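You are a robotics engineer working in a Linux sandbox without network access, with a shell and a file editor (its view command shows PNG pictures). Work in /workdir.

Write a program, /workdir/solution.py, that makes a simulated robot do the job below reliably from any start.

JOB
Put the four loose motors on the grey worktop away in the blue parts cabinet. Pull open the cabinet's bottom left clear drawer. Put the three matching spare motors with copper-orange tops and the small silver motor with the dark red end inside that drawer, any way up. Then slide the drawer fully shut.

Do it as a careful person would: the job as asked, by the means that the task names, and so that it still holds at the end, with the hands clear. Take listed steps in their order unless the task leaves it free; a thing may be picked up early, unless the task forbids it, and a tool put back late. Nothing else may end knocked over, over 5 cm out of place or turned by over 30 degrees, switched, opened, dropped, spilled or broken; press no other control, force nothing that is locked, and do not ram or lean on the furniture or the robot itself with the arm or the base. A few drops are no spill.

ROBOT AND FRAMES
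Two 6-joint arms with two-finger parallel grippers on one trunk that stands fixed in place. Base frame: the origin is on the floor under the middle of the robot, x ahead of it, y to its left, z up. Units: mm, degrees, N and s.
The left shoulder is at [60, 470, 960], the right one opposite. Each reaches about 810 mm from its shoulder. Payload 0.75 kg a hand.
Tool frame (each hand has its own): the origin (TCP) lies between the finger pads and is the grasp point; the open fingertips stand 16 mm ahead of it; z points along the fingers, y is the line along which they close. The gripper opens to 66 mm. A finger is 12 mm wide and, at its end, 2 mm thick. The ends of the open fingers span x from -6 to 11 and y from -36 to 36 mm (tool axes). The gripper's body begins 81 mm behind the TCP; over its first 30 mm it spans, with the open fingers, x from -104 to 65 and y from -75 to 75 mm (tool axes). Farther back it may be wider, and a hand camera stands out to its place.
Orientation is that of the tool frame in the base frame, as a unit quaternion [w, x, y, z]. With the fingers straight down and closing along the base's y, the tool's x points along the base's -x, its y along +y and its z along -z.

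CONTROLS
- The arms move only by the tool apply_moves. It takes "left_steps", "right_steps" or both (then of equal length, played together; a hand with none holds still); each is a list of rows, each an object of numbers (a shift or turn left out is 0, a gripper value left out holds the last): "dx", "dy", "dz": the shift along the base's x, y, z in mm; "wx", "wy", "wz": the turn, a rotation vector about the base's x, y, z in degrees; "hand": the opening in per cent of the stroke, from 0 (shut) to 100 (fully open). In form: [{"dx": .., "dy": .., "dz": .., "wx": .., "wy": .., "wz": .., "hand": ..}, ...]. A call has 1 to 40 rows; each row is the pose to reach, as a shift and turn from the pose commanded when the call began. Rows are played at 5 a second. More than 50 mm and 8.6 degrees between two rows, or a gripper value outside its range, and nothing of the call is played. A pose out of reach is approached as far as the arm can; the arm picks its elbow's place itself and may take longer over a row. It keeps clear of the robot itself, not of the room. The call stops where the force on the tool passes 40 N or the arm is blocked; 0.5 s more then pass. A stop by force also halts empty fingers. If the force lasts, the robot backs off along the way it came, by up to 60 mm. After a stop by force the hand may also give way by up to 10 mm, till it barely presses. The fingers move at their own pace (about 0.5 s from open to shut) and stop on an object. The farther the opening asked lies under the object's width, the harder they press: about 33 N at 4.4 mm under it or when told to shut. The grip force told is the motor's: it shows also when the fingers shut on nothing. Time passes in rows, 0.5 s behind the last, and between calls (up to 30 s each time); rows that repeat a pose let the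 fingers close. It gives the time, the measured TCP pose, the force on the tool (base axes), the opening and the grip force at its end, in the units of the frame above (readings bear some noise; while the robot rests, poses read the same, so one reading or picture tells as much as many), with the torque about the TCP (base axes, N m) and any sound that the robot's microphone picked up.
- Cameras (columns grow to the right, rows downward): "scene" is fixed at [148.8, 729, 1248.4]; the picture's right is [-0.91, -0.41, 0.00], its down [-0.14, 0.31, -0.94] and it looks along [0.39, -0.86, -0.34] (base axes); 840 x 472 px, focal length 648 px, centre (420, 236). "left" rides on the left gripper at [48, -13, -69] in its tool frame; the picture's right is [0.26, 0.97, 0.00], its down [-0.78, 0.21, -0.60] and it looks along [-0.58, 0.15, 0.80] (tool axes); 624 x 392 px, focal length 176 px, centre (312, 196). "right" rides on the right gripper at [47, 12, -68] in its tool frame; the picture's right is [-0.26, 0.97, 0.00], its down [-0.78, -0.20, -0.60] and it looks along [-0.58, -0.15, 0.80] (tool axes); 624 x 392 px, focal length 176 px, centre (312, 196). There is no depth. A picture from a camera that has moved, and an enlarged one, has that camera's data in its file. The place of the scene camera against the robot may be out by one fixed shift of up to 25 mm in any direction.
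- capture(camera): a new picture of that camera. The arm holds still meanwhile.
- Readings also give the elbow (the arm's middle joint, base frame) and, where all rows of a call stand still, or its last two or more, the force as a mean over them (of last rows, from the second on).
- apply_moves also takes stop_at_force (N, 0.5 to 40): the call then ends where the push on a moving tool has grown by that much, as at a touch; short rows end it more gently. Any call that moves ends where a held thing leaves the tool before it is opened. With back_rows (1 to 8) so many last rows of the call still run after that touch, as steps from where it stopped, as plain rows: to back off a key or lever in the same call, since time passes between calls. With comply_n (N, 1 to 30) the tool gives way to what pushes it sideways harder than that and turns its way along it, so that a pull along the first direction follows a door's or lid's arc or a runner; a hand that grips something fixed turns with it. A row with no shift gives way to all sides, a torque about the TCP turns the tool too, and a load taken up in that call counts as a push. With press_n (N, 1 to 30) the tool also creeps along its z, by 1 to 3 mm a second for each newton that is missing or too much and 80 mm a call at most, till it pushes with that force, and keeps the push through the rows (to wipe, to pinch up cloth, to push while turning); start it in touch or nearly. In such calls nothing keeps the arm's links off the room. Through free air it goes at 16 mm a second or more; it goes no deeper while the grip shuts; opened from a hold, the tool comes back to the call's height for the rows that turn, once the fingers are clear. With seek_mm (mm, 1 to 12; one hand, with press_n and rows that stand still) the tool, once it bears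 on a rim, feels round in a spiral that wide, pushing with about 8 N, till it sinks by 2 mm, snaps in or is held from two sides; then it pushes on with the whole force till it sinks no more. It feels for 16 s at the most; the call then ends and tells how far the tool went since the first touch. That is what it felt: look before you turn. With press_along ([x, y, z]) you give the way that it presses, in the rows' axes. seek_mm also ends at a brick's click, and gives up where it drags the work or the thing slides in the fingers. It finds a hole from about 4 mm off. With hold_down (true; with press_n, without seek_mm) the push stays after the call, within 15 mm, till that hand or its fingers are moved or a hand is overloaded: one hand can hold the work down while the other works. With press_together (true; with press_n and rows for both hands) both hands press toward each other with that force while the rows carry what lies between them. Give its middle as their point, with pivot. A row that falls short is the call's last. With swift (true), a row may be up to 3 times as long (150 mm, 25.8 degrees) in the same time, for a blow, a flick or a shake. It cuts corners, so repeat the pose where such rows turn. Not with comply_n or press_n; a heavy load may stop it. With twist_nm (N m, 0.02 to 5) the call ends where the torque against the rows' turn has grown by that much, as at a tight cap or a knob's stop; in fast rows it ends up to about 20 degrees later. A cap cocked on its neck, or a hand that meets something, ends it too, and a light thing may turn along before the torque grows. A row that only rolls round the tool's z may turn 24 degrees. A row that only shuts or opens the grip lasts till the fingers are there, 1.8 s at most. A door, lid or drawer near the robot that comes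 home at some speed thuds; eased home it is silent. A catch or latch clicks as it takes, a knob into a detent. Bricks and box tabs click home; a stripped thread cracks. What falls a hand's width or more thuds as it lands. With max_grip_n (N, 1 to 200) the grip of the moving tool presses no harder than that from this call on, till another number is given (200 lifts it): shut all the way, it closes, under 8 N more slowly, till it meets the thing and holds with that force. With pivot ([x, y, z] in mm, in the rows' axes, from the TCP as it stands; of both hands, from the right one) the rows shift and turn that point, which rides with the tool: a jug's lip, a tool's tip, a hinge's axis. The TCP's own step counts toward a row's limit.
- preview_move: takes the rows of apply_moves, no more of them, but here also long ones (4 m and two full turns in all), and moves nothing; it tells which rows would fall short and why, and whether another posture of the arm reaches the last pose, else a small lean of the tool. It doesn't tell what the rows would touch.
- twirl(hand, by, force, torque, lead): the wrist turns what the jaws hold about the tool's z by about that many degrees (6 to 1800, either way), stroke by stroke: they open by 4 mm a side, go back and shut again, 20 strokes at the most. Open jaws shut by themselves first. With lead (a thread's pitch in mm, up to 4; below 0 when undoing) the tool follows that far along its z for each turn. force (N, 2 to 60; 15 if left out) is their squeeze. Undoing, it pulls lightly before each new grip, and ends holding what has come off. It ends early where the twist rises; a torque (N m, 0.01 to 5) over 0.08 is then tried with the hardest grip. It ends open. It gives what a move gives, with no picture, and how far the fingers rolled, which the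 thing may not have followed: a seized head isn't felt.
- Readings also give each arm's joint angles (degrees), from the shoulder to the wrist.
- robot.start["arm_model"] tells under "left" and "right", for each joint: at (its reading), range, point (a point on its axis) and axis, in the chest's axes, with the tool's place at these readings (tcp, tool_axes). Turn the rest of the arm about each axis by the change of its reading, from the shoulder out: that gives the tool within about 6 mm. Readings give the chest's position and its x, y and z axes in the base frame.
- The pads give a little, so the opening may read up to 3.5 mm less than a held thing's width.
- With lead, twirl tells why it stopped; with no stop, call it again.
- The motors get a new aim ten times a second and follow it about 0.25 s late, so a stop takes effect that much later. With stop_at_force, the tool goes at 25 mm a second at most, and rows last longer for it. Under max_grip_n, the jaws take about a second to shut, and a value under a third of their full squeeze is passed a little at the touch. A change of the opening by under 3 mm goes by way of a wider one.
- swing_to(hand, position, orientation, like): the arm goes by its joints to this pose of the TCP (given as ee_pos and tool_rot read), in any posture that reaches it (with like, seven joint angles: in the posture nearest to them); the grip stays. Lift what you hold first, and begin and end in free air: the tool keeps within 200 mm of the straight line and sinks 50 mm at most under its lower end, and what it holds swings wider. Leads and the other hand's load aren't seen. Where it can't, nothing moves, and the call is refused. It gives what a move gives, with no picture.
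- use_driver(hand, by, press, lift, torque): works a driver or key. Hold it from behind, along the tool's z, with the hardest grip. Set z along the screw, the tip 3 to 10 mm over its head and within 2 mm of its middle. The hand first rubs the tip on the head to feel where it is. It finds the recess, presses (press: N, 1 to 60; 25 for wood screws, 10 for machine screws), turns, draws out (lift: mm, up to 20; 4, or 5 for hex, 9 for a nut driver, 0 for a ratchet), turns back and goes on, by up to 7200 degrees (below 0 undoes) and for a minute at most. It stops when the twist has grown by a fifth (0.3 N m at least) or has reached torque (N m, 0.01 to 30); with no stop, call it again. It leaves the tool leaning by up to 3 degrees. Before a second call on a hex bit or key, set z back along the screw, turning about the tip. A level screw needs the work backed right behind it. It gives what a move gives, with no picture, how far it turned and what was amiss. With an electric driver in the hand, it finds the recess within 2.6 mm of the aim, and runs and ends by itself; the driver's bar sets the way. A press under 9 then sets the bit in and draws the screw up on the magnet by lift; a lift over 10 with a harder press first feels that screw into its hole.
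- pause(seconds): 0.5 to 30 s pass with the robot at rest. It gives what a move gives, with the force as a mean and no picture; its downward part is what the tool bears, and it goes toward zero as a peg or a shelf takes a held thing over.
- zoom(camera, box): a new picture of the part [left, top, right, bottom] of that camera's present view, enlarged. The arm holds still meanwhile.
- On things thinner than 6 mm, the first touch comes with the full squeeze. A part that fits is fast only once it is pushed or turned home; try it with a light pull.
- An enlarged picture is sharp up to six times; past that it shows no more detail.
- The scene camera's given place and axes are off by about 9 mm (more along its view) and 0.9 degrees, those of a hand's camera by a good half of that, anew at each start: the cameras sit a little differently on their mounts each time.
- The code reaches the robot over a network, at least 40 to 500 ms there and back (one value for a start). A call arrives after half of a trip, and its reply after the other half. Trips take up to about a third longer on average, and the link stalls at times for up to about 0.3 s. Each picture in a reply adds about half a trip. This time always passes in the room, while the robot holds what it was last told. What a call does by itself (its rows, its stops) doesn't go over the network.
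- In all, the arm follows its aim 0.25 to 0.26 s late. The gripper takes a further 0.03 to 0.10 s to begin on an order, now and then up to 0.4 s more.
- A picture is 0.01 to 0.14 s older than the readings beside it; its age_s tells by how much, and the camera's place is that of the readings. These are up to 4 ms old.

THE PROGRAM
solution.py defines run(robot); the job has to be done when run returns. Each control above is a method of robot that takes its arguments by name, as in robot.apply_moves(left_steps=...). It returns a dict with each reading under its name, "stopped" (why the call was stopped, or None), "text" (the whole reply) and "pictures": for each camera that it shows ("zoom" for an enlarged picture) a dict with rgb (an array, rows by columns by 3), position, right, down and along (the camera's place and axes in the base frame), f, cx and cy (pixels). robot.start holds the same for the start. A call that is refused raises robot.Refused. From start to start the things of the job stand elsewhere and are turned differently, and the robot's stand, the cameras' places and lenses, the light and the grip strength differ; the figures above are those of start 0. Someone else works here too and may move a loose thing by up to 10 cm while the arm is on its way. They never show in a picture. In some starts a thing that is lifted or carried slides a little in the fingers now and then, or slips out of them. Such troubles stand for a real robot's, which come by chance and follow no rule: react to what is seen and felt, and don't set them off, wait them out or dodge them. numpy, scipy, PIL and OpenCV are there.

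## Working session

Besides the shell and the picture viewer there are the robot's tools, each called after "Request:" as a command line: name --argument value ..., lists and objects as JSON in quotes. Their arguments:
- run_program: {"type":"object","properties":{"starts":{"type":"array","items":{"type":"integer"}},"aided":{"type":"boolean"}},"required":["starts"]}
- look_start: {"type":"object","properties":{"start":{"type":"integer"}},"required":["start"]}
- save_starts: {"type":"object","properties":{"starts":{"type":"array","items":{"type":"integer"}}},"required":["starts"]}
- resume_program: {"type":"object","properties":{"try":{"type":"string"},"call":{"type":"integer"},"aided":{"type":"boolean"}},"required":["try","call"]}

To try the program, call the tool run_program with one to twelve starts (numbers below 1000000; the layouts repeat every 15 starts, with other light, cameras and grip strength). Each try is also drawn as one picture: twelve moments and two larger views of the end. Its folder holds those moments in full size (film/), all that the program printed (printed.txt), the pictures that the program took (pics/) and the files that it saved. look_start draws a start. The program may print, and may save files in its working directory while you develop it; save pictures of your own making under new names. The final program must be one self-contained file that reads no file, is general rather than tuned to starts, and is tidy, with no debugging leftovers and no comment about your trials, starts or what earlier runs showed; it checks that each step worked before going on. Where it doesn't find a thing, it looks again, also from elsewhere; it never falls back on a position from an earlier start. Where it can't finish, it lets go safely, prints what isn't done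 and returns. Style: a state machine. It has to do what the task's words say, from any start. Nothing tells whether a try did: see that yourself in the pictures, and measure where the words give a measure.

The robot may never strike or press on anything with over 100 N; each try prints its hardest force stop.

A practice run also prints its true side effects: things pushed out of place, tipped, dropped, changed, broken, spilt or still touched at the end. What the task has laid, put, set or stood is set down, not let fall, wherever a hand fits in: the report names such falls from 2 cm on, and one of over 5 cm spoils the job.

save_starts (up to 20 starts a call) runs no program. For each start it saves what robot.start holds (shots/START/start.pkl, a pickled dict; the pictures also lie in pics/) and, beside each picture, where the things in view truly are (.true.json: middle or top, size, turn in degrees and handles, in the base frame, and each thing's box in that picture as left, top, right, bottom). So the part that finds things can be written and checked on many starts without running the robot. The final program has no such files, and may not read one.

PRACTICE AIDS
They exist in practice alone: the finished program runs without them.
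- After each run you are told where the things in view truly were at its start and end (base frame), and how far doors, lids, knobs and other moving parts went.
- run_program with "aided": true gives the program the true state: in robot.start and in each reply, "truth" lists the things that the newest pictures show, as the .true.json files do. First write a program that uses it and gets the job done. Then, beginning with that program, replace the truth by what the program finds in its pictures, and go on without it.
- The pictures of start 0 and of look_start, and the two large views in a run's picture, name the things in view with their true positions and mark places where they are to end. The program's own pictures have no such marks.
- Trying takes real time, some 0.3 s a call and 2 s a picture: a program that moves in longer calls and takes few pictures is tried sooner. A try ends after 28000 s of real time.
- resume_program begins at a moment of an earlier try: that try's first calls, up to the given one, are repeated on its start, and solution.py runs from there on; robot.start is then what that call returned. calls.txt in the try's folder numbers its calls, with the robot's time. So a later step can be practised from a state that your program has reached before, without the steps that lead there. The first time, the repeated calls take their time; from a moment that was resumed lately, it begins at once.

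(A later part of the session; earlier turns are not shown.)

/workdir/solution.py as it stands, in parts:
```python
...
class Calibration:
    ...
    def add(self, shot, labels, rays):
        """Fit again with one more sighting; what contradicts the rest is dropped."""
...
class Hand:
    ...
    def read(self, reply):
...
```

```bash
cd /workdir && sed -n 1290,1700p solution.py
```

```text
            shifted = points + distance * way
            lack = max(TRAVEL_ROOM - world.room(shifted), TRAVEL_HEIGHT - shifted[:, 2].min())
            if lack <= 0:
                return distance
            distance += max(lack, 4)
        return np.inf

    for way in np.array([[0, 0, 1], [-0.7, 0, 1], [-1, 0, 0.3]]):
        distances = np.array([detour(tool, way) for tool in tools])
        distances[[0, -1]] = np.maximum(distances[[0, -1]], 0)
        if np.isinf(distances).any():
            continue
        index = np.arange(len(tools))
        distances = (distances - 12 * np.abs(index - index[:, None])).max(1)
        across = [moved(tool, distance * way) for tool, distance in zip(tools, distances)]
        parts = hand.line(across[0]), [calibration.joints(tool) for tool in across], hand.line(goal, across[-1])
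        if any(part is None for part in parts) or any(q is None for q in parts[1]):
            continue
        path = np.concatenate(parts)
        if (np.abs(np.diff(np.r_[[hand.q], path], axis=0)).max() < 40
                and min(world.room(apply(calibration.tool(q), shape)) for q in path) >= enough):
            return path
    return None


# ---------------------------------------------------------------- the job

def view(position, heading, tilt, roll=0):
    return pose(position, aim(heading, tilt, roll))


# In the base frame, for the time before the cabinet is found.
PARKING = view([250, -380, 1060], 20, 0)
FIRST_VIEWS = [view([350, 145, 1057], -15, 55), view([320, 60, 1090], -10, 50), view([320, 240, 1090], -10, 50)]

# In the cabinet frame.
CALIBRATION_VIEWS = [view([-260, -90, 240], -20, 20), view([-150, -130, 170], -20, 25, -60),
                     view([-158, 0, 140], 0, 55), view([-208, -80, 170], -20, 25, 45),
                     view([-170, -60, 170], -15, 45, 110), view([-140, -40, 160], -5, 55, 180),
                     view([-110, -20, 150], 0, 35, 180)]
FRONT_VIEWS = [view([-185, 0, 165], 0, 22), view([-200, -30, 190], 0, 25)]
INSIDE_VIEW = view([-100, 0, 150], 0, 19, 180)
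HANDLE_AXES = aim(0, 55)
HANDLE_GRIP = np.array([-19.0, 0, TAB_Z + 6])
REST = view([-260, -40, 260], -10, 15)


class Job:
    """The state machine: each state does one step, checks it and returns the next state."""

    MOST_STEPS, MOST_TROUBLES, MOST_REPEATS, MOST_VIEWS = 200, 16, 7, 7

    def __init__(self, robot):
        self.robot = robot
        self.hand, self.other = Hand(robot, "left"), Hand(robot, "right")
        self.world = World()
        self.stowed = []  # the kinds of the motors that are in the drawer
        self.stored = ()  # the motors as last seen in the drawer
        self.failed = []  # grasps that came to nothing
        self.vanished = []  # places where a close look showed no motor
        self.troubles = []
        self.target = self.grasp = self.held = self.spot = self.released = None
        self.aside = False  # the target is only to be moved out of the drawer's way
        self.searched = False  # the worktop was searched after the last motor left it

    def run(self):
        state, steps = self.prepare, 0
        while state is not None:
            steps += 1
            try:
                state = state()
            except Exception as trouble:  # whatever went wrong, the hand must not be left in mid-step
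                print(f"Trouble in {state.__name__}: {trouble}")
                self.troubles.append(str(trouble))
                state = self.after_trouble(state)
            if state == self.choose and steps > self.MOST_STEPS:
                state = self.withdraw
        self.report()

    def after_trouble(self, state):
        """The state that follows one which went wrong."""
        if state in (self.withdraw, self.let_go) or not self.hand.calibration.sightings:
            return None
        if len(self.troubles) > self.MOST_TROUBLES or self.troubles.count(self.troubles[-1]) > self.MOST_REPEATS:
            return self.let_go
        return self.recover

    # ------------------------------------------------------------ helpers

    def missing(self, kind):
        return kind.count - self.stowed.count(kind)

    def reachable(self, views):
        return [tool for tool in views if np.isfinite(strain(self.hand, tool))]

    def attempt(self, motion):
        """Run a motion. With the arm stretched a stop may be friction alone, so it goes on while the elbow folds."""
        hand, idle = self.hand, 0
        while idle < 3:
            elbow = hand.q[2]
            if motion():
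                return
            self.feel()
            idle += 3 if not hand.stretched else hand.q[2] < elbow + 0.15
        raise Trouble("the hand was stopped")

    def travel(self, goal, via=()):
        """Take the hand, with what it holds, to goal through free air, by way of other poses if it can."""
        def motion():
            path = plan_travel(self.hand, self.world, goal, self.held, via) if via else None
            path = plan_travel(self.hand, self.world, goal, self.held) if path is None else path
            if path is None:
                raise Trouble("there is no free way for the hand")
            return self.hand.follow(path, 35 if self.held is None else 20)

        self.attempt(motion)

    def move(self, goal, pace, **options):
        self.attempt(lambda: self.hand.go(goal, pace, **options))

    def rise(self, tool):
        """Lift the hand from this pose till it is clear of the drawer and the worktop."""
        for height in (FINGERS_FREE, ABOVE_DRAWER):
            if tool[2, 3] < height - 4:
                self.move(over(tool, height), 10, touching=True)

    def feel(self):
        """Check the hold on the motor; False if it has slid down and hangs by its shaft."""
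        held, width = self.held, self.hand.width
        if held is None or width > 6:
            return True
        if width < 0.8:
            self.held = None
            self.hand.grip(20)
            raise Trouble("the motor slipped out of the fingers")
        held.centre = PAD - np.mean(held.kind.shaft) * held.axis
        return False

    def look_at(self, motor):
        """The motor as a close look shows it, or None if it is not there; its neighbours are noted afresh."""
        seen = find_motors(close_up(self.hand, motor.centre, 55), self.world, expected=motor)
        for match in seen:
            if match.kind is motor.kind and match.overlaps(motor):
                self.world.motors = merged(seen, self.world.without(motor).motors)
                return match
        self.vanished.append(motor.centre)
        self.failed.append(self.grasp)
        return None

    def read_drawer(self):
        self.hand.grip(STROKE)
        for tool in self.reachable(FRONT_VIEWS):
            self.travel(tool)
            out = measure_drawer(self.hand)
            if out is not None:
                self.world.drawer = out
                return out
        raise Trouble("the drawer's label is not to be seen")

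    # ------------------------------------------------------------ states

    def prepare(self):
        """Take the right hand out of the way and open the left one."""
        for hand in (self.other, self.hand):
            hand.go(moved(hand.tool, max(270 - hand.tool[2, 3], 0) * UP), 35)
        self.other.go(np.linalg.inv(self.other.calibration.cabinet()) @ PARKING, 35)
        self.hand.grip(STROKE)
        self.hand.anchor()
        return self.find_cabinet

    def find_cabinet(self):
        hand = self.hand
        for tool in FIRST_VIEWS:
            hand.follow(np.linspace(hand.q, hand.chain.solve(tool), 16), 35)
            if sight_cabinet(hand, hand.look()):
                return self.calibrate
        raise Trouble("the cabinet is not to be seen")

    def calibrate(self):
        for tool in self.reachable(CALIBRATION_VIEWS):
            self.travel(tool)
            sight_cabinet(self.hand, self.hand.look())
        if self.hand.calibration.doubt(self.hand.q) > 2.5:
            raise Trouble("too few labels were seen to know where the hand is")
        return self.survey

    def survey(self):
        """Look over the whole worktop, and from more places as long as something is missing."""
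        hand, world = self.hand, self.world
        hand.grip(STROKE)
        whole, seen = hand.calibration.sightings[0][0], np.zeros(len(WORKTOP))
        visited, wholes, shots, motors = [], [], [], []
        while len(visited) < self.MOST_VIEWS:
            visited.append(plan_view(hand, world, whole, 0.1 ** seen, visited))
            self.travel(visited[-1])
            whole = hand.look()
            tiles = enlarge(hand, whole, WORKTOP[whole.shows_round(WORKTOP, 25)], 1.1, 4, 12) or [whole]
            seen += np.any([tile.shows_round(WORKTOP, 15) for tile in tiles], 0)
            wholes, shots = wholes + [whole], shots + tiles
            pot, pencil = find_pot(wholes), find_pencil(shots)
            world.pot = world.pot if pot is None else pot
            world.pencil = world.pencil if pencil is None else pencil
            motors += [motor for tile in tiles for motor in find_motors(tile, world)
                       if sum(norm(motor.centre - place) < 10 for place in self.vanished) < 3]
            world.motors = likeliest(distinct(motors))
            found = all(number(world.motors, kind) >= self.missing(kind) for kind in KINDS)
            if found and np.mean(seen > 0) > 0.95:
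                break
        self.searched = True
        return self.choose

    def choose(self):
        """Decide what comes next: to move a motor aside, to open, to fetch a motor or to shut."""
        world = self.world
        is_open = world.drawer > TRAVEL - 8
        if not world.motors:
            return self.survey if not self.searched else self.shut_drawer if world.drawer > SHUT else self.withdraw
        motors, self.aside = world.motors, not is_open
        if not is_open:
            motors = [motor for motor in motors if hindered(self.hand, world, motor)]
        plans = [(motor, *plan_grasp(self.hand, world, motor, stow_joints(self.hand), self.failed))
                 for motor in motors]
        plans = [plan for plan in plans if plan[1] is not None]
        if plans:
            self.target, self.grasp, _ = min(plans, key=lambda plan: plan[2])
            return self.approach
        if not is_open:
            return self.open_drawer
        if any(hindered(self.hand, world, motor) for motor in world.motors):
            return self.shut_drawer
        raise Trouble("no motor can be reached")

    def approach(self):
        """Bring the open fingers round the chosen motor, looking again on the way."""
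        hand = self.hand
        self.travel(backed(self.grasp, STAND_OFF))
        for distance in (28, 0):
            motor = self.look_at(self.target)
            if motor is None:
                self.move(backed(self.grasp, STAND_OFF), 12)
                return self.survey
            self.target = motor
            grasp = plan_grasp(hand, self.world, motor, hand.q, self.failed, self.grasp)[0]
            if grasp is None or norm(grasp[:2, 3] - self.grasp[:2, 3]) > 12:
                self.move(backed(self.grasp, STAND_OFF), 12)
                return self.choose
            self.grasp = grasp
            hand.grip(jaws_for(grasp, motor))
            self.move(backed(grasp, distance), 10, within=2.0)
        return self.pick_up

    def pick_up(self):
        hand, motor = self.hand, self.target
        self.held = motor.seen_from(np.linalg.inv(hand.tool))
        self.held.centre[1] = 0
        self.grasp, self.searched = hand.tool, False
        self.world = self.world.without(motor)
        self.failed.append(self.grasp)
        if hand.grip(0) < 15:
            self.held = None
            hand.grip(jaws_for(self.grasp, motor))
            raise Trouble("the fingers missed the motor")
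        self.failed.pop()
        for tool in plan_lift(hand, self.world, self.held):
            self.move(tool, 12)
            if not self.feel():
                self.spot = hand.tool
                return self.set_down
        if self.aside or hand.width > 2 * SPARE.radius + 1.5:
            self.spot = plan_aside(hand, self.world, self.held, self.grasp)
            return self.set_down
        return self.stow

    def set_down(self):
        """Set the held motor down on the worktop, to be picked up again."""
        hand = self.hand
        above = moved(self.spot, [0, 0, self.grasp[2, 3] + TRAVEL_HEIGHT - self.spot[2, 3]])
        if norm(above[:3, 3] - hand.tool[:3, 3]) > 15:
            self.travel(above)
        self.feel()
        spot = resting(self.spot, self.held)
        self.move(moved(spot, 7 * UP), 12, within=2.0)
        self.move(spot, 4, touching=True)
        motor, self.held = self.held.seen_from(hand.tool), None
        hand.grip(jaws_for(hand.tool, motor))
        self.move(backed(hand.tool, STAND_OFF), 12)
        self.world.motors += (motor,)
        return self.choose

    def open_drawer(self):
        """Pinch the handle by its sides and pull it out along the runner."""
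        hand, world = self.hand, self.world
        hand.grip(STROKE)
        handle = pose(HANDLE_GRIP - [world.drawer, 0, 0], HANDLE_AXES)
        self.travel(moved(handle, [-45, 0, 15]))
        sight_cabinet(hand, hand.look(), LABELS[1:])
        self.move(moved(handle, [-20, 0, 0]), 10, within=1.5)
        self.move(handle, 6, within=1.5)
        pinched = abs(hand.grip(0) - 2 * TAB_HALF) < 4
        if pinched:
            hand.go(pose(HANDLE_GRIP - [TRAVEL + 2.5, 0, 0], HANDLE_AXES), 9, touching=True)
            world.drawer = float(np.clip(HANDLE_GRIP[0] - hand.tool[0, 3], 0, TRAVEL))
        hand.grip(STROKE)
        self.move(moved(hand.tool, [-35, 0, 20]), 10)
        if self.read_drawer() < TRAVEL - 8:
            raise Trouble("the drawer did not come out")
        return self.choose

    def stow(self):
        """Carry the held motor to the drawer and set it down inside."""
        hand = self.hand
        first, last = plan_stow(hand, self.world, self.held, self.stored, len(self.stowed))
        self.travel(over(first, ABOVE_DRAWER), way_in(self.world, hand.tool, first))
        if not self.feel():
            first, last = plan_stow(hand, self.world, self.held, self.stored, len(self.stowed))
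            self.travel(over(first, ABOVE_DRAWER))
        self.move(over(first, DRAWER_RIM), 10, within=(3, 0.8, 8))
        self.move(first, 7, touching=True)
        if not np.allclose(first, last):
            self.move(last, 5, touching=True)
        self.feel()
        self.stowed.append(self.held.kind)
        self.released, self.held = self.held.seen_from(hand.tool), None
        hand.grip(max(hand.width + 3.5, 2 * self.released.kind.radius + 1.7))
        self.rise(last)
        return self.look_inside

    def look_inside(self):
        """See where the motors stand in the drawer."""
        hand = self.hand
        hand.grip(STROKE)
        self.travel(INSIDE_VIEW)
        shot = close_up(hand, np.array([np.mean(DRAWER_INSIDE) - self.world.drawer - 5, 0, 25]), 92)
        self.stored = likeliest(find_motors(shot, self.world, inside=True))
        for kind in KINDS:
            self.stowed += [kind] * (number(self.stored, kind) - self.stowed.count(kind))
        last, self.released = self.released, None
        if last is not None and number(self.stored, last.kind) < self.stowed.count(last.kind):
            self.stored = merged(self.stored, [last])
        return self.choose

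    def shut_drawer(self):
        """Ease the drawer home with the closed fingertips."""
        hand, world = self.hand, self.world
        self.read_drawer()
        hand.grip(0)
        touch = pose([-FINGER[0, 0] * HANDLE_AXES[0, 2], 0, DRAWER_RIM - 2], HANDLE_AXES)
        self.travel(moved(touch, [-world.drawer - 24, 0, 0]))
        self.move(moved(touch, [-min(world.drawer, 10) - 4, 0, 0]), 9, touching=True)
        self.move(moved(touch, [-3, 0, 0]), 2.5, touching=True)
        for _ in range(8):
            if not hand.push(np.array([1.8, 0, 0])):
                break
        world.drawer = 0.0
        self.move(moved(hand.tool, [-5, 0, 0]), 1.5, touching=True)
        self.move(moved(touch, [-48, 0, 10]), 12, touching=True)
        if self.read_drawer() > SHUT:
            raise Trouble("the drawer is not fully shut")
        return self.choose

    def recover(self):
        """After trouble: get the hand clear, then set down what it holds or look at everything anew."""
        hand = self.hand
        self.feel()
        self.rise(hand.tool)
        if self.held is not None:
            self.spot = plan_aside(hand, self.world, self.held, self.grasp)
            return self.set_down
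        if len(hand.calibration.sightings) < 4:
            return self.calibrate
        self.read_drawer()
        self.searched, self.world.motors = False, ()
        return self.look_inside if self.world.drawer > TRAVEL - 8 else self.survey

    def let_go(self):
        """When giving up: lower what is held till it rests, release it and lift the hand."""
        hand = self.hand
        if self.held is not None:
            floor = DRAWER_FLOOR if self.world.in_drawer(hand.tool[:3, 3]) else 0
            hand.go(moved(resting(hand.tool, self.held), floor * UP), 5, touching=True)
            self.held = None
            hand.grip(hand.width + 5)
        self.rise(hand.tool)
        return self.withdraw

    def withdraw(self):
        self.hand.grip(STROKE)
        self.travel(REST)

    def report(self):
        left = [f"{self.missing(kind)} {kind.name}(s) not put in the drawer" for kind in KINDS
                if self.missing(kind) > 0]
        left += [f"a {motor.kind.name} still on the worktop" for motor in self.world.motors if not left]
        if self.world.drawer > SHUT:
            left.append("the drawer is not shut")
        print("Not done: " + "; ".join(left) if left else "Done: four motors in the drawer, the drawer shut.")


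def run(robot):
    Job(robot).run()
```

```bash
cd /workdir && python3 -m pyflakes solution.py 2>&1 | head; python3 - <<'E'
import ast,re
src=open('solution.py').read()
t=ast.parse(src)
names=set()
for n in ast.walk(t):
    if isinstance(n,(ast.FunctionDef,ast.ClassDef)): names.add(n.name)
    elif isinstance(n,ast.Name) and isinstance(n.ctx,ast.Store): names.add(n.id)
    elif isinstance(n,ast.Attribute) and isinstance(n.ctx,ast.Store): names.add(n.attr)
    elif isinstance(n,ast.arg): names.add(n.arg)
    elif isinstance(n,ast.alias): names.add(n.asname or n.name)
for n in sorted(names):
    if len(re.findall(r'\b'+re.escape(n)+r'\b',src))<2: print('once:',n)
print(max(map(len,src.splitlines())), [i+1 for i,l in enumerate(src.splitlines()) if len(l)>120])
print([l for l in src.splitlines() if re.search(r'open\(|pickle|truth|start [0-9]|run [0-9]|trial|debug',l)])
E
cp solution.py dev/final_1.py
```

```text
python3.13: No module named pyflakes
120 []
[]
```

Request:
run_program --starts '[105,106,107,108,109,110,111,112]'

```text
start 105: the program ran to its end; ended at 278 s after 191 calls; force stops 0; side effects: none; picture: runs/018_start105/film.png
truly, at the start (base frame, mm): bottom left parts cabinet drawer middle [715.0, 206.0, 820.0], slid to 0.0 (shut 0.0, open 125.0); spare motor middle [487.0, 187.0, 799.0], turned -65.0 degrees; spare motor middle [472.0, 5.0, 799.0], turned -90.0 degrees; spare motor middle [548.0, 62.0, 799.0], turned 177.0 degrees; small brushed motor middle [564.0, 17.0, 792.0], turned 175.0 degrees; pen pot middle [420.0, -120.0, 829.0], turned -90.0 degrees; kitchen scale tare button middle [268.0, 414.0, 769.0], slid to -0.0 (shut 0.0, open 2.0); top left parts cabinet drawer middle [715.0, 206.0, 1015.0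], slid to 0.0 (shut 0.0, open 125.0); pencil middle [612.0, -10.0, 784.0], turned -78.0 degrees; top second parts cabinet drawer middle [715.0, 109.0, 1015.0], slid to 0.0 (shut 0.0, open 125.0); top third parts cabinet drawer middle [715.0, 12.0, 1015.0], slid to 0.0 (shut 0.0, open 125.0); top right parts cabinet drawer middle [715.0, -85.0, 1015.0], slid to 0.0 (shut 0.0, open 125.0)
truly, at the end (base frame, mm): bottom left parts cabinet drawer middle [715.0, 206.0, 820.0], slid to -0.0 (shut 0.0, open 125.0); spare motor middle [743.0, 203.0, 812.0], turned -78.0 degrees; bottom left parts cabinet drawer inside top [717.0, 206.0, 792.0], turned -90.0 degrees; spare motor middle [770.0, 202.0, 812.0], turned -48.0 degrees; spare motor middle [716.0, 204.0, 812.0], turned -164.0 degrees; small brushed motor middle [689.0, 205.0, 803.0], turned -180.0 degrees; top left parts cabinet drawer middle [715.0, 206.0, 1015.0], slid to 0.0 (shut 0.0, open 125.0); top second parts cabinet drawer middle [715.0, 109.0, 1015.0], slid to 0.0 (shut 0.0, open 125.0); middle left parts cabinet drawer middle [715.0, 206.0, 917.0], slid to 0.0 (shut 0.0, open 125.0); middle second parts cabinet drawer middle [715.0, 109.0, 917.0], slid to 0.0 (shut 0.0, open 125.0); pen pot middle [420.0, -120.0, 829.0], turned -90.0 degrees; top third parts cabinet drawer middle [715.0, 12.0, 1015.0], slid to 0.0 (shut 0.0, open 125.0); pencil middle [612.0, -10.0, 784.0], turned -78.0 degrees; middle third parts cabinet drawer middle [715.0, 12.0, 917.0], slid to 0.0 (shut 0.0, open 125.0); small servo middle [697.0, 107.0, 806.0], turned -80.0 degrees; bottom second parts cabinet drawer middle [715.0, 109.0, 820.0], slid to 0.0 (shut 0.0, open 125.0)
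truly, parts that move: bottom left parts cabinet drawer slides from 0 (shut) to 125 (open) mm: 0 at the start, 0 to 124.8 on the way, -0 at the end; kitchen scale tare button slides from 0 (shut) to 2 (open) mm: -0 at the start, -0 to -0 on the way, -0 at the end; top left parts cabinet drawer slides from 0 (shut) to 125 (open) mm: 0 at the start, 0 to 0 on the way, 0 at the end; top second parts cabinet drawer slides from 0 (shut) to 125 (open) mm: 0 at the start, 0 to 0 on the way, 0 at the end; top third parts cabinet drawer slides from 0 (shut) to 125 (open) mm: 0 at the start, 0 to 0 on the way, 0 at the end; top right parts cabinet drawer slides from 0 (shut) to 125 (open) mm: 0 at the start, 0 to 0 on the way, 0 at the end; middle second parts cabinet drawer slides from 0 (shut) to 125 (open) mm: 0 at the start, 0 to 0 on the way, 0 at the end; middle left parts cabinet drawer slides from 0 (shut) to 125 (open) mm: 0 at the start, 0 to 0 on the way, 0 at the end
Done: four motors in the drawer, the drawer shut.

start 106: the program ran to its end; ended at 352 s after 196 calls; force stops 0; side effects: none; picture: runs/018_start106/film.png
truly, at the start (base frame, mm): bottom left parts cabinet drawer middle [765.0, 155.0, 820.0], slid to 0.0 (shut 0.0, open 125.0); spare motor middle [393.0, 158.0, 799.0], turned 116.0 degrees; bottom left parts cabinet drawer inside top [767.0, 155.0, 792.0], turned -90.0 degrees; spare motor middle [414.0, -3.0, 799.0], turned -68.0 degrees; spare motor middle [466.0, 24.0, 799.0], turned 107.0 degrees; small brushed motor middle [501.0, -35.0, 792.0], turned -90.0 degrees; pen pot middle [470.0, -170.0, 829.0], turned -90.0 degrees; pencil middle [548.0, -60.0, 784.0], turned -78.0 degrees; kitchen scale tare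 button middle [318.0, 364.0, 769.0], slid to -0.0 (shut 0.0, open 2.0); kitchen scale middle [400.0, 425.0, 759.0], turned -86.0 degrees
truly, at the end (base frame, mm): bottom left parts cabinet drawer middle [765.0, 155.0, 820.0], slid to -0.0 (shut 0.0, open 125.0); spare motor middle [720.0, 155.0, 806.0], turned 75.0 degrees; spare motor middle [813.0, 152.0, 812.0], turned -55.0 degrees; spare motor middle [786.0, 154.0, 812.0], turned 125.0 degrees; small brushed motor middle [754.0, 159.0, 806.0], turned -80.0 degrees; pencil middle [548.0, -60.0, 784.0], turned -78.0 degrees; top left parts cabinet drawer middle [765.0, 155.0, 1015.0], slid to 0.0 (shut 0.0, open 125.0); top second parts cabinet drawer middle [765.0, 58.0, 1015.0], slid to 0.0 (shut 0.0, open 125.0); middle left parts cabinet drawer middle [765.0, 155.0, 917.0], slid to 0.0 (shut 0.0, open 125.0); middle second parts cabinet drawer middle [765.0, 58.0, 917.0], slid to 0.0 (shut 0.0, open 125.0); pen pot middle [470.0, -170.0, 829.0], turned -90.0 degrees; top third parts cabinet drawer middle [765.0, -39.0, 1015.0], slid to 0.0 (shut 0.0, open 125.0); middle third parts cabinet drawer middle [765.0, -39.0, 917.0], slid to 0.0 (shut 0.0, open 125.0); bottom second parts cabinet drawer middle [765.0, 58.0, 820.0], slid to 0.0 (shut 0.0, open 125.0); top drawer middle [561.0, 10.0, 668.0], slid to 0.0 (shut 0.0, open 365.0); kitchen scale middle [400.0, 425.0, 759.0], turned -86.0 degrees
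truly, parts that move: bottom left parts cabinet drawer slides from 0 (shut) to 125 (open) mm: 0 at the start, 0 to 124.8 on the way, -0 at the end; kitchen scale tare button slides from 0 (shut) to 2 (open) mm: -0 at the start, -0 to -0 on the way, -0 at the end; top left parts cabinet drawer slides from 0 (shut) to 125 (open) mm: 0 at the start, 0 to 0 on the way, 0 at the end; top second parts cabinet drawer slides from 0 (shut) to 125 (open) mm: 0 at the start, 0 to 0 on the way, 0 at the end; middle left parts cabinet drawer slides from 0 (shut) to 125 (open) mm: 0 at the start, 0 to 0 on the way, 0 at the end; middle second parts cabinet drawer slides from 0 (shut) to 125 (open) mm: 0 at the start, 0 to 0 on the way, 0 at the end; top third parts cabinet drawer slides from 0 (shut) to 125 (open) mm: 0 at the start, 0 to 0 on the way, 0 at the end; middle third parts cabinet drawer slides from 0 (shut) to 125 (open) mm: 0 at the start, 0 to 0 on the way, 0 at the end
Done: four motors in the drawer, the drawer shut.

start 107: the program ran to its end; ended at 329 s after 214 calls; force stops 0; side effects: none; picture: runs/018_start107/film.png
truly, at the start (base frame, mm): bottom left parts cabinet drawer middle [715.0, 105.0, 820.0], slid to 0.0 (shut 0.0, open 125.0); spare motor middle [396.0, 129.0, 799.0], turned -4.0 degrees; spare motor middle [408.0, 32.0, 799.0], turned 179.0 degrees; spare motor middle [485.0, 141.0, 799.0], turned 145.0 degrees; small brushed motor middle [486.0, 71.0, 792.0], turned -174.0 degrees; bench brush middle [250.0, 540.0, 764.0], turned -80.0 degrees; kitchen scale tare button middle [268.0, 314.0, 769.0], slid to -0.0 (shut 0.0, open 2.0); kitchen scale middle [350.0, 375.0, 759.0], turned -86.0 degrees;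 battery tin middle [49.0, 609.0, 774.0], turned -90.0 degrees; test button middle [413.0, 493.0, 771.0], slid to -0.0 (shut 0.0, open 3.0); cell tester middle [400.0, 520.0, 765.0], turned -99.0 degrees; battery pack middle [395.0, 620.0, 764.0], turned 13.0 degrees; aa battery middle [494.0, 500.0, 757.0], turned -70.0 degrees; pen pot middle [420.0, -220.0, 829.0], turned -90.0 degrees; battery pack middle [425.0, 680.0, 764.0], turned -4.0 degrees; aa battery middle [500.0, 566.0, 757.0], turned -18.0 degrees
truly, at the end (base frame, mm): bottom left parts cabinet drawer middle [715.0, 105.0, 820.0], slid to -0.0 (shut 0.0, open 125.0); spare motor middle [714.0, 106.0, 812.0], turned 0.0 degrees; bottom left parts cabinet drawer inside top [716.0, 105.0, 792.0], turned -90.0 degrees; spare motor middle [769.0, 102.0, 812.0], turned -171.0 degrees; spare motor middle [742.0, 106.0, 812.0], turned 159.0 degrees; small brushed motor middle [683.0, 104.0, 803.0], turned -88.0 degrees; pencil middle [550.0, 36.0, 784.0], turned -78.0 degrees; pen pot middle [420.0, -220.0, 829.0], turned -90.0 degrees; top left parts cabinet drawer middle [715.0, 105.0, 1015.0], slid to 0.0 (shut 0.0, open 125.0); top second parts cabinet drawer middle [715.0, 8.0, 1015.0], slid to 0.0 (shut 0.0, open 125.0); middle left parts cabinet drawer middle [715.0, 105.0, 917.0], slid to 0.0 (shut 0.0, open 125.0); middle second parts cabinet drawer middle [715.0, 8.0, 917.0], slid to 0.0 (shut 0.0, open 125.0); top third parts cabinet drawer middle [715.0, -89.0, 1015.0], slid to 0.0 (shut 0.0, open 125.0); middle third parts cabinet drawer middle [715.0, -89.0, 917.0], slid to 0.0 (shut 0.0, open 125.0); small servo middle [697.0, 6.0, 806.0], turned -80.0 degrees; bottom second parts cabinet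 drawer middle [715.0, 8.0, 820.0], slid to 0.0 (shut 0.0, open 125.0)
truly, parts that move: bottom left parts cabinet drawer slides from 0 (shut) to 125 (open) mm: 0 at the start, 0 to 124.8 on the way, -0 at the end; kitchen scale tare button slides from 0 (shut) to 2 (open) mm: -0 at the start, -0 to -0 on the way, -0 at the end; test button slides from 0 (shut) to 3 (open) mm: -0 at the start, -0 to -0 on the way, -0 at the end; top left parts cabinet drawer slides from 0 (shut) to 125 (open) mm: 0 at the start, 0 to 0 on the way, 0 at the end; top second parts cabinet drawer slides from 0 (shut) to 125 (open) mm: 0 at the start, 0 to 0 on the way, 0 at the end; middle left parts cabinet drawer slides from 0 (shut) to 125 (open) mm: 0 at the start, 0 to 0 on the way, 0 at the end; middle second parts cabinet drawer slides from 0 (shut) to 125 (open) mm: 0 at the start, 0 to 0 on the way, 0 at the end; top third parts cabinet drawer slides from 0 (shut) to 125 (open) mm: 0 at the start, 0 to 0 on the way, 0 at the end
Done: four motors in the drawer, the drawer shut.

start 108: the program ran to its end; ended at 343 s after 208 calls; force stops 0; side effects: none; picture: runs/018_start108/film.png
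truly, at the start (base frame, mm): bottom left parts cabinet drawer middle [715.0, 206.0, 820.0], slid to 0.0 (shut 0.0, open 125.0); spare motor middle [374.0, 180.0, 799.0], turned -51.0 degrees; spare motor middle [412.0, 19.0, 799.0], turned -128.0 degrees; spare motor middle [497.0, 141.0, 799.0], turned 9.0 degrees; small brushed motor middle [464.0, 89.0, 792.0], turned -64.0 degrees; pen pot middle [420.0, -120.0, 829.0], turned -90.0 degrees; pencil middle [550.0, 34.0, 784.0], turned -78.0 degrees; top third parts cabinet drawer middle [715.0, 12.0, 1015.0], slid to 0.0 (shut 0.0, open 125.0); top right parts cabinet drawer middle [715.0, -85.0, 1015.0], slid to 0.0 (shut 0.0, open 125.0); kitchen scale tare button middle [268.0, 414.0, 769.0], slid to -0.0 (shut 0.0, open 2.0); top second parts cabinet drawer middle [715.0, 109.0, 1015.0], slid to 0.0 (shut 0.0, open 125.0); middle third parts cabinet drawer middle [715.0, 12.0, 917.0], slid to 0.0 (shut 0.0, open 125.0); middle right parts cabinet drawer middle [715.0, -85.0, 917.0], slid to 0.0 (shut 0.0, open 125.0)
truly, at the end (base frame, mm): bottom left parts cabinet drawer middle [715.0, 206.0, 820.0], slid to -0.0 (shut 0.0, open 125.0); spare motor middle [716.0, 205.0, 812.0], turned -31.0 degrees; bottom left parts cabinet drawer inside top [717.0, 206.0, 792.0], turned -90.0 degrees; spare motor middle [770.0, 207.0, 812.0], turned -103.0 degrees; spare motor middle [743.0, 204.0, 812.0], turned -13.0 degrees; small brushed motor middle [674.0, 205.0, 803.0], turned -90.0 degrees; pencil middle [550.0, 34.0, 784.0], turned -78.0 degrees; top left parts cabinet drawer middle [715.0, 206.0, 1015.0], slid to 0.0 (shut 0.0, open 125.0); top second parts cabinet drawer middle [715.0, 109.0, 1015.0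], slid to 0.0 (shut 0.0, open 125.0); middle left parts cabinet drawer middle [715.0, 206.0, 917.0], slid to 0.0 (shut 0.0, open 125.0); middle second parts cabinet drawer middle [715.0, 109.0, 917.0], slid to 0.0 (shut 0.0, open 125.0); pen pot middle [420.0, -120.0, 829.0], turned -90.0 degrees; top third parts cabinet drawer middle [715.0, 12.0, 1015.0], slid to 0.0 (shut 0.0, open 125.0); middle third parts cabinet drawer middle [715.0, 12.0, 917.0], slid to 0.0 (shut 0.0, open 125.0); small servo middle [697.0, 107.0, 806.0], turned -80.0 degrees; bottom second parts cabinet drawer middle [715.0, 109.0, 820.0], slid to 0.0 (shut 0.0, open 125.0)
truly, parts that move: bottom left parts cabinet drawer slides from 0 (shut) to 125 (open) mm: 0 at the start, 0 to 124.8 on the way, -0 at the end; top third parts cabinet drawer slides from 0 (shut) to 125 (open) mm: 0 at the start, 0 to 0 on the way, 0 at the end; top right parts cabinet drawer slides from 0 (shut) to 125 (open) mm: 0 at the start, 0 to 0 on the way, 0 at the end; kitchen scale tare button slides from 0 (shut) to 2 (open) mm: -0 at the start, -0 to -0 on the way, -0 at the end; top second parts cabinet drawer slides from 0 (shut) to 125 (open) mm: 0 at the start, 0 to 0 on the way, 0 at the end; middle third parts cabinet drawer slides from 0 (shut) to 125 (open) mm: 0 at the start, 0 to 0 on the way, 0 at the end; middle right parts cabinet drawer slides from 0 (shut) to 125 (open) mm: 0 at the start, 0 to 0 on the way, 0 at the end; top left parts cabinet drawer slides from 0 (shut) to 125 (open) mm: 0 at the start, 0 to 0 on the way, 0 at the end
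Done: four motors in the drawer, the drawer shut.

start 109: the program ran to its end; ended at 394 s after 257 calls; force stops 0; side effects: none; picture: runs/018_start109/film.png
truly, at the start (base frame, mm): bottom left parts cabinet drawer middle [715.0, 206.0, 820.0], slid to 0.0 (shut 0.0, open 125.0); spare motor middle [351.0, 267.0, 799.0], turned 20.0 degrees; spare motor middle [420.0, 30.0, 799.0], turned 137.0 degrees; spare motor middle [524.0, 220.0, 799.0], turned 120.0 degrees; small brushed motor middle [481.0, 129.0, 792.0], turned -19.0 degrees; pen pot middle [420.0, -120.0, 829.0], turned -90.0 degrees; kitchen scale tare button middle [268.0, 414.0, 769.0], slid to -0.0 (shut 0.0, open 2.0); pencil middle [550.0, 68.0, 784.0], turned -78.0 degrees; top left parts cabinet drawer middle [715.0, 206.0, 1015.0], slid to 0.0 (shut 0.0, open 125.0); kitchen scale middle [350.0, 475.0, 759.0], turned -86.0 degrees; top second parts cabinet drawer middle [715.0, 109.0, 1015.0], slid to 0.0 (shut 0.0, open 125.0); top third parts cabinet drawer middle [715.0, 12.0, 1015.0], slid to 0.0 (shut 0.0, open 125.0); top right parts cabinet drawer middle [715.0, -85.0, 1015.0], slid to 0.0 (shut 0.0, open 125.0); middle left parts cabinet drawer middle [715.0, 206.0, 917.0], slid to 0.0 (shut 0.0, open 125.0); middle third parts cabinet drawer middle [715.0, 12.0, 917.0], slid to 0.0 (shut 0.0, open 125.0); middle right parts cabinet drawer middle [715.0, -85.0, 917.0], slid to 0.0 (shut 0.0, open 125.0)
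truly, at the end (base frame, mm): bottom left parts cabinet drawer middle [715.0, 206.0, 820.0], slid to -0.0 (shut 0.0, open 125.0); spare motor middle [716.0, 205.0, 812.0], turned 24.0 degrees; spare motor middle [768.0, 199.0, 812.0], turned 147.0 degrees; spare motor middle [743.0, 208.0, 812.0], turned 117.0 degrees; small brushed motor middle [673.0, 204.0, 803.0], turned -90.0 degrees; pencil middle [550.0, 68.0, 784.0], turned -78.0 degrees; top left parts cabinet drawer middle [715.0, 206.0, 1015.0], slid to 0.0 (shut 0.0, open 125.0); top second parts cabinet drawer middle [715.0, 109.0, 1015.0], slid to 0.0 (shut 0.0, open 125.0); middle left parts cabinet drawer middle [715.0, 206.0, 917.0], slid to 0.0 (shut 0.0, open 125.0); middle second parts cabinet drawer middle [715.0, 109.0, 917.0], slid to 0.0 (shut 0.0, open 125.0); pen pot middle [420.0, -120.0, 829.0], turned -90.0 degrees; top third parts cabinet drawer middle [715.0, 12.0, 1015.0], slid to 0.0 (shut 0.0, open 125.0); middle third parts cabinet drawer middle [715.0, 12.0, 917.0], slid to 0.0 (shut 0.0, open 125.0); small servo middle [697.0, 107.0, 806.0], turned -80.0 degrees; bottom second parts cabinet drawer middle [715.0, 109.0, 820.0], slid to 0.0 (shut 0.0, open 125.0); top drawer middle [511.0, 60.0, 668.0], slid to 0.0 (shut 0.0, open 365.0)
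truly, parts that move: bottom left parts cabinet drawer slides from 0 (shut) to 125 (open) mm: 0 at the start, 0 to 124.8 on the way, -0 at the end; kitchen scale tare button slides from 0 (shut) to 2 (open) mm: -0 at the start, -0 to -0 on the way, -0 at the end; top left parts cabinet drawer slides from 0 (shut) to 125 (open) mm: 0 at the start, 0 to 0 on the way, 0 at the end; top second parts cabinet drawer slides from 0 (shut) to 125 (open) mm: 0 at the start, 0 to 0 on the way, 0 at the end; top third parts cabinet drawer slides from 0 (shut) to 125 (open) mm: 0 at the start, 0 to 0 on the way, 0 at the end; top right parts cabinet drawer slides from 0 (shut) to 125 (open) mm: 0 at the start, 0 to 0 on the way, 0 at the end; middle left parts cabinet drawer slides from 0 (shut) to 125 (open) mm: 0 at the start, 0 to 0 on the way, 0 at the end; middle third parts cabinet drawer slides from 0 (shut) to 125 (open) mm: 0 at the start, 0 to 0 on the way, 0 at the end
Trouble in pick_up: the motor slipped out of the fingers
Done: four motors in the drawer, the drawer shut.

start 110: the program ran to its end; ended at 326 s after 193 calls; force stops 0; side effects: none; picture: runs/018_start110/film.png
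truly, at the start (base frame, mm): bottom left parts cabinet drawer middle [715.0, 256.0, 820.0], slid to 0.0 (shut 0.0, open 125.0); spare motor middle [331.0, 204.0, 799.0], turned 2.0 degrees; spare motor middle [459.0, 95.0, 799.0], turned -69.0 degrees; spare motor middle [488.0, 236.0, 799.0], turned 8.0 degrees; small brushed motor middle [490.0, 170.0, 792.0], turned 157.0 degrees; pen pot middle [420.0, -70.0, 829.0], turned -90.0 degrees; kitchen scale tare button middle [268.0, 464.0, 769.0], slid to -0.0 (shut 0.0, open 2.0); pencil middle [550.0, 164.0, 784.0], turned -78.0 degrees; top right parts cabinet drawer middle [715.0, -35.0, 1015.0], slid to 0.0 (shut 0.0, open 125.0); top third parts cabinet drawer middle [715.0, 62.0, 1015.0], slid to 0.0 (shut 0.0, open 125.0); kitchen scale middle [350.0, 525.0, 759.0], turned -86.0 degrees; top left parts cabinet drawer middle [715.0, 256.0, 1015.0], slid to 0.0 (shut 0.0, open 125.0)
truly, at the end (base frame, mm): bottom left parts cabinet drawer middle [715.0, 256.0, 820.0], slid to -0.0 (shut 0.0, open 125.0); spare motor middle [717.0, 256.0, 812.0], turned 22.0 degrees; bottom left parts cabinet drawer inside top [717.0, 256.0, 792.0], turned -90.0 degrees; spare motor middle [770.0, 259.0, 812.0], turned -39.0 degrees; spare motor middle [744.0, 257.0, 812.0], turned -9.0 degrees; small brushed motor middle [679.0, 252.0, 803.0], turned 88.0 degrees; pencil middle [550.0, 164.0, 784.0], turned -78.0 degrees; top left parts cabinet drawer middle [715.0, 256.0, 1015.0], slid to 0.0 (shut 0.0, open 125.0); top second parts cabinet drawer middle [715.0, 159.0, 1015.0], slid to 0.0 (shut 0.0, open 125.0); middle left parts cabinet drawer middle [715.0, 256.0, 917.0], slid to 0.0 (shut 0.0, open 125.0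); middle second parts cabinet drawer middle [715.0, 159.0, 917.0], slid to 0.0 (shut 0.0, open 125.0); pen pot middle [420.0, -70.0, 829.0], turned -90.0 degrees; top third parts cabinet drawer middle [715.0, 62.0, 1015.0], slid to 0.0 (shut 0.0, open 125.0); middle third parts cabinet drawer middle [715.0, 62.0, 917.0], slid to 0.0 (shut 0.0, open 125.0); small servo middle [697.0, 157.0, 806.0], turned -80.0 degrees; bottom second parts cabinet drawer middle [715.0, 159.0, 820.0], slid to 0.0 (shut 0.0, open 125.0)
truly, parts that move: bottom left parts cabinet drawer slides from 0 (shut) to 125 (open) mm: 0 at the start, 0 to 124.8 on the way, -0 at the end; kitchen scale tare button slides from 0 (shut) to 2 (open) mm: -0 at the start, -0 to -0 on the way, -0 at the end; top right parts cabinet drawer slides from 0 (shut) to 125 (open) mm: 0 at the start, 0 to 0 on the way, 0 at the end; top third parts cabinet drawer slides from 0 (shut) to 125 (open) mm: 0 at the start, 0 to 0 on the way, 0 at the end; top left parts cabinet drawer slides from 0 (shut) to 125 (open) mm: 0 at the start, 0 to 0 on the way, 0 at the end; top second parts cabinet drawer slides from 0 (shut) to 125 (open) mm: 0 at the start, 0 to 0 on the way, 0 at the end; middle second parts cabinet drawer slides from 0 (shut) to 125 (open) mm: 0 at the start, 0 to 0 on the way, 0 at the end; middle third parts cabinet drawer slides from 0 (shut) to 125 (open) mm: 0 at the start, 0 to 0 on the way, 0 at the end
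Done: four motors in the drawer, the drawer shut.

start 111: the program ran to its end; ended at 314 s after 193 calls; force stops 0; side effects: none; picture: runs/018_start111/film.png
truly, at the start (base frame, mm): bottom left parts cabinet drawer middle [715.0, 205.0, 820.0], slid to 0.0 (shut 0.0, open 125.0); spare motor middle [382.0, 250.0, 799.0], turned 33.0 degrees; spare motor middle [410.0, 71.0, 799.0], turned -103.0 degrees; spare motor middle [458.0, 118.0, 799.0], turned -87.0 degrees; small brushed motor middle [497.0, 55.0, 792.0], turned 78.0 degrees; pen pot middle [420.0, -120.0, 829.0], turned -90.0 degrees; pencil middle [550.0, 83.0, 784.0], turned -78.0 degrees; kitchen scale tare button middle [268.0, 414.0, 769.0], slid to -0.0 (shut 0.0, open 2.0); top right parts cabinet drawer middle [715.0, -86.0, 1015.0], slid to 0.0 (shut 0.0, open 125.0); top third parts cabinet drawer middle [715.0, 11.0, 1015.0], slid to 0.0 (shut 0.0, open 125.0)
truly, at the end (base frame, mm): bottom left parts cabinet drawer middle [715.0, 205.0, 820.0], slid to -0.0 (shut 0.0, open 125.0); spare motor middle [676.0, 205.0, 812.0], turned 35.0 degrees; spare motor middle [741.0, 205.0, 812.0], turned -75.0 degrees; spare motor middle [768.0, 206.0, 812.0], turned -75.0 degrees; small brushed motor middle [714.0, 207.0, 803.0], turned 90.0 degrees; pencil middle [550.0, 83.0, 784.0], turned -78.0 degrees; top left parts cabinet drawer middle [715.0, 205.0, 1015.0], slid to 0.0 (shut 0.0, open 125.0); top second parts cabinet drawer middle [715.0, 108.0, 1015.0], slid to 0.0 (shut 0.0, open 125.0); middle left parts cabinet drawer middle [715.0, 205.0, 917.0], slid to 0.0 (shut 0.0, open 125.0); middle second parts cabinet drawer middle [715.0, 108.0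, 917.0], slid to 0.0 (shut 0.0, open 125.0); pen pot middle [420.0, -120.0, 829.0], turned -90.0 degrees; top third parts cabinet drawer middle [715.0, 11.0, 1015.0], slid to 0.0 (shut 0.0, open 125.0); kitchen scale tare button middle [268.0, 414.0, 769.0], slid to -0.0 (shut 0.0, open 2.0); middle third parts cabinet drawer middle [715.0, 11.0, 917.0], slid to 0.0 (shut 0.0, open 125.0); small servo middle [697.0, 106.0, 806.0], turned -80.0 degrees; bottom second parts cabinet drawer middle [715.0, 108.0, 820.0], slid to 0.0 (shut 0.0, open 125.0)
truly, parts that move: bottom left parts cabinet drawer slides from 0 (shut) to 125 (open) mm: 0 at the start, 0 to 124.8 on the way, -0 at the end; kitchen scale tare button slides from 0 (shut) to 2 (open) mm: -0 at the start, -0 to -0 on the way, -0 at the end; top right parts cabinet drawer slides from 0 (shut) to 125 (open) mm: 0 at the start, 0 to 0 on the way, 0 at the end; top third parts cabinet drawer slides from 0 (shut) to 125 (open) mm: 0 at the start, 0 to 0 on the way, 0 at the end; top second parts cabinet drawer slides from 0 (shut) to 125 (open) mm: 0 at the start, 0 to 0 on the way, 0 at the end; top left parts cabinet drawer slides from 0 (shut) to 125 (open) mm: 0 at the start, 0 to 0 on the way, 0 at the end; middle second parts cabinet drawer slides from 0 (shut) to 125 (open) mm: 0 at the start, 0 to 0 on the way, 0 at the end; middle left parts cabinet drawer slides from 0 (shut) to 125 (open) mm: 0 at the start, 0 to 0 on the way, 0 at the end
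Done: four motors in the drawer, the drawer shut.

start 112: the program ran to its end; ended at 348 s after 194 calls; force stops 0; side effects: none; picture: runs/018_start112/film.png
truly, at the start (base frame, mm): bottom left parts cabinet drawer middle [715.0, 206.0, 820.0], slid to 0.0 (shut 0.0, open 125.0); spare motor middle [353.0, 148.0, 799.0], turned 106.0 degrees; spare motor middle [367.0, -9.0, 799.0], turned -25.0 degrees; spare motor middle [444.0, 88.0, 799.0], turned -26.0 degrees; small brushed motor middle [461.0, 15.0, 792.0], turned -90.0 degrees; pen pot middle [420.0, -120.0, 829.0], turned -90.0 degrees; pencil middle [508.0, -10.0, 784.0], turned -78.0 degrees; kitchen scale tare button middle [268.0, 414.0, 769.0], slid to -0.0 (shut 0.0, open 2.0); top left parts cabinet drawer middle [715.0, 206.0, 1015.0], slid to 0.0 (shut 0.0, open 125.0); top second parts cabinet drawer middle [715.0, 109.0, 1015.0], slid to 0.0 (shut 0.0, open 125.0); kitchen scale middle [350.0, 475.0, 759.0], turned -86.0 degrees; middle left parts cabinet drawer middle [715.0, 206.0, 917.0], slid to 0.0 (shut 0.0, open 125.0); middle second parts cabinet drawer middle [715.0, 109.0, 917.0], slid to 0.0 (shut 0.0, open 125.0); top third parts cabinet drawer middle [715.0, 12.0, 1015.0], slid to 0.0 (shut 0.0, open 125.0); top right parts cabinet drawer middle [715.0, -85.0, 1015.0], slid to 0.0 (shut 0.0, open 125.0); small servo middle [697.0, 107.0, 806.0], turned -80.0 degrees
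truly, at the end (base frame, mm): bottom left parts cabinet drawer middle [715.0, 206.0, 820.0], slid to -0.0 (shut 0.0, open 125.0); spare motor middle [717.0, 206.0, 812.0], turned 132.0 degrees; bottom left parts cabinet drawer inside top [717.0, 206.0, 792.0], turned -90.0 degrees; spare motor middle [744.0, 204.0, 812.0], turned 11.0 degrees; spare motor middle [771.0, 202.0, 812.0], turned -19.0 degrees; small brushed motor middle [674.0, 207.0, 803.0], turned -90.0 degrees; pencil middle [508.0, -10.0, 784.0], turned -78.0 degrees; top left parts cabinet drawer middle [715.0, 206.0, 1015.0], slid to 0.0 (shut 0.0, open 125.0); top second parts cabinet drawer middle [715.0, 109.0, 1015.0], slid to 0.0 (shut 0.0, open 125.0); middle left parts cabinet drawer middle [715.0, 206.0, 917.0], slid to 0.0 (shut 0.0, open 125.0); middle second parts cabinet drawer middle [715.0, 109.0, 917.0], slid to 0.0 (shut 0.0, open 125.0); pen pot middle [420.0, -120.0, 829.0], turned -90.0 degrees; top third parts cabinet drawer middle [715.0, 12.0, 1015.0], slid to 0.0 (shut 0.0, open 125.0); kitchen scale tare button middle [268.0, 414.0, 769.0], slid to -0.0 (shut 0.0, open 2.0); middle third parts cabinet drawer middle [715.0, 12.0, 917.0], slid to 0.0 (shut 0.0, open 125.0); small servo middle [697.0, 107.0, 806.0], turned -80.0 degrees
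truly, parts that move: bottom left parts cabinet drawer slides from 0 (shut) to 125 (open) mm: 0 at the start, 0 to 124.8 on the way, -0 at the end; kitchen scale tare button slides from 0 (shut) to 2 (open) mm: -0 at the start, -0 to -0 on the way, -0 at the end; top left parts cabinet drawer slides from 0 (shut) to 125 (open) mm: 0 at the start, 0 to 0 on the way, 0 at the end; top second parts cabinet drawer slides from 0 (shut) to 125 (open) mm: 0 at the start, 0 to 0 on the way, 0 at the end; middle left parts cabinet drawer slides from 0 (shut) to 125 (open) mm: 0 at the start, 0 to 0 on the way, 0 at the end; middle second parts cabinet drawer slides from 0 (shut) to 125 (open) mm: 0 at the start, 0 to 0 on the way, 0 at the end; top third parts cabinet drawer slides from 0 (shut) to 125 (open) mm: 0 at the start, 0 to 0 on the way, 0 at the end; top right parts cabinet drawer slides from 0 (shut) to 125 (open) mm: 0 at the start, 0 to 0 on the way, 0 at the end
Done: four motors in the drawer, the drawer shut.
```

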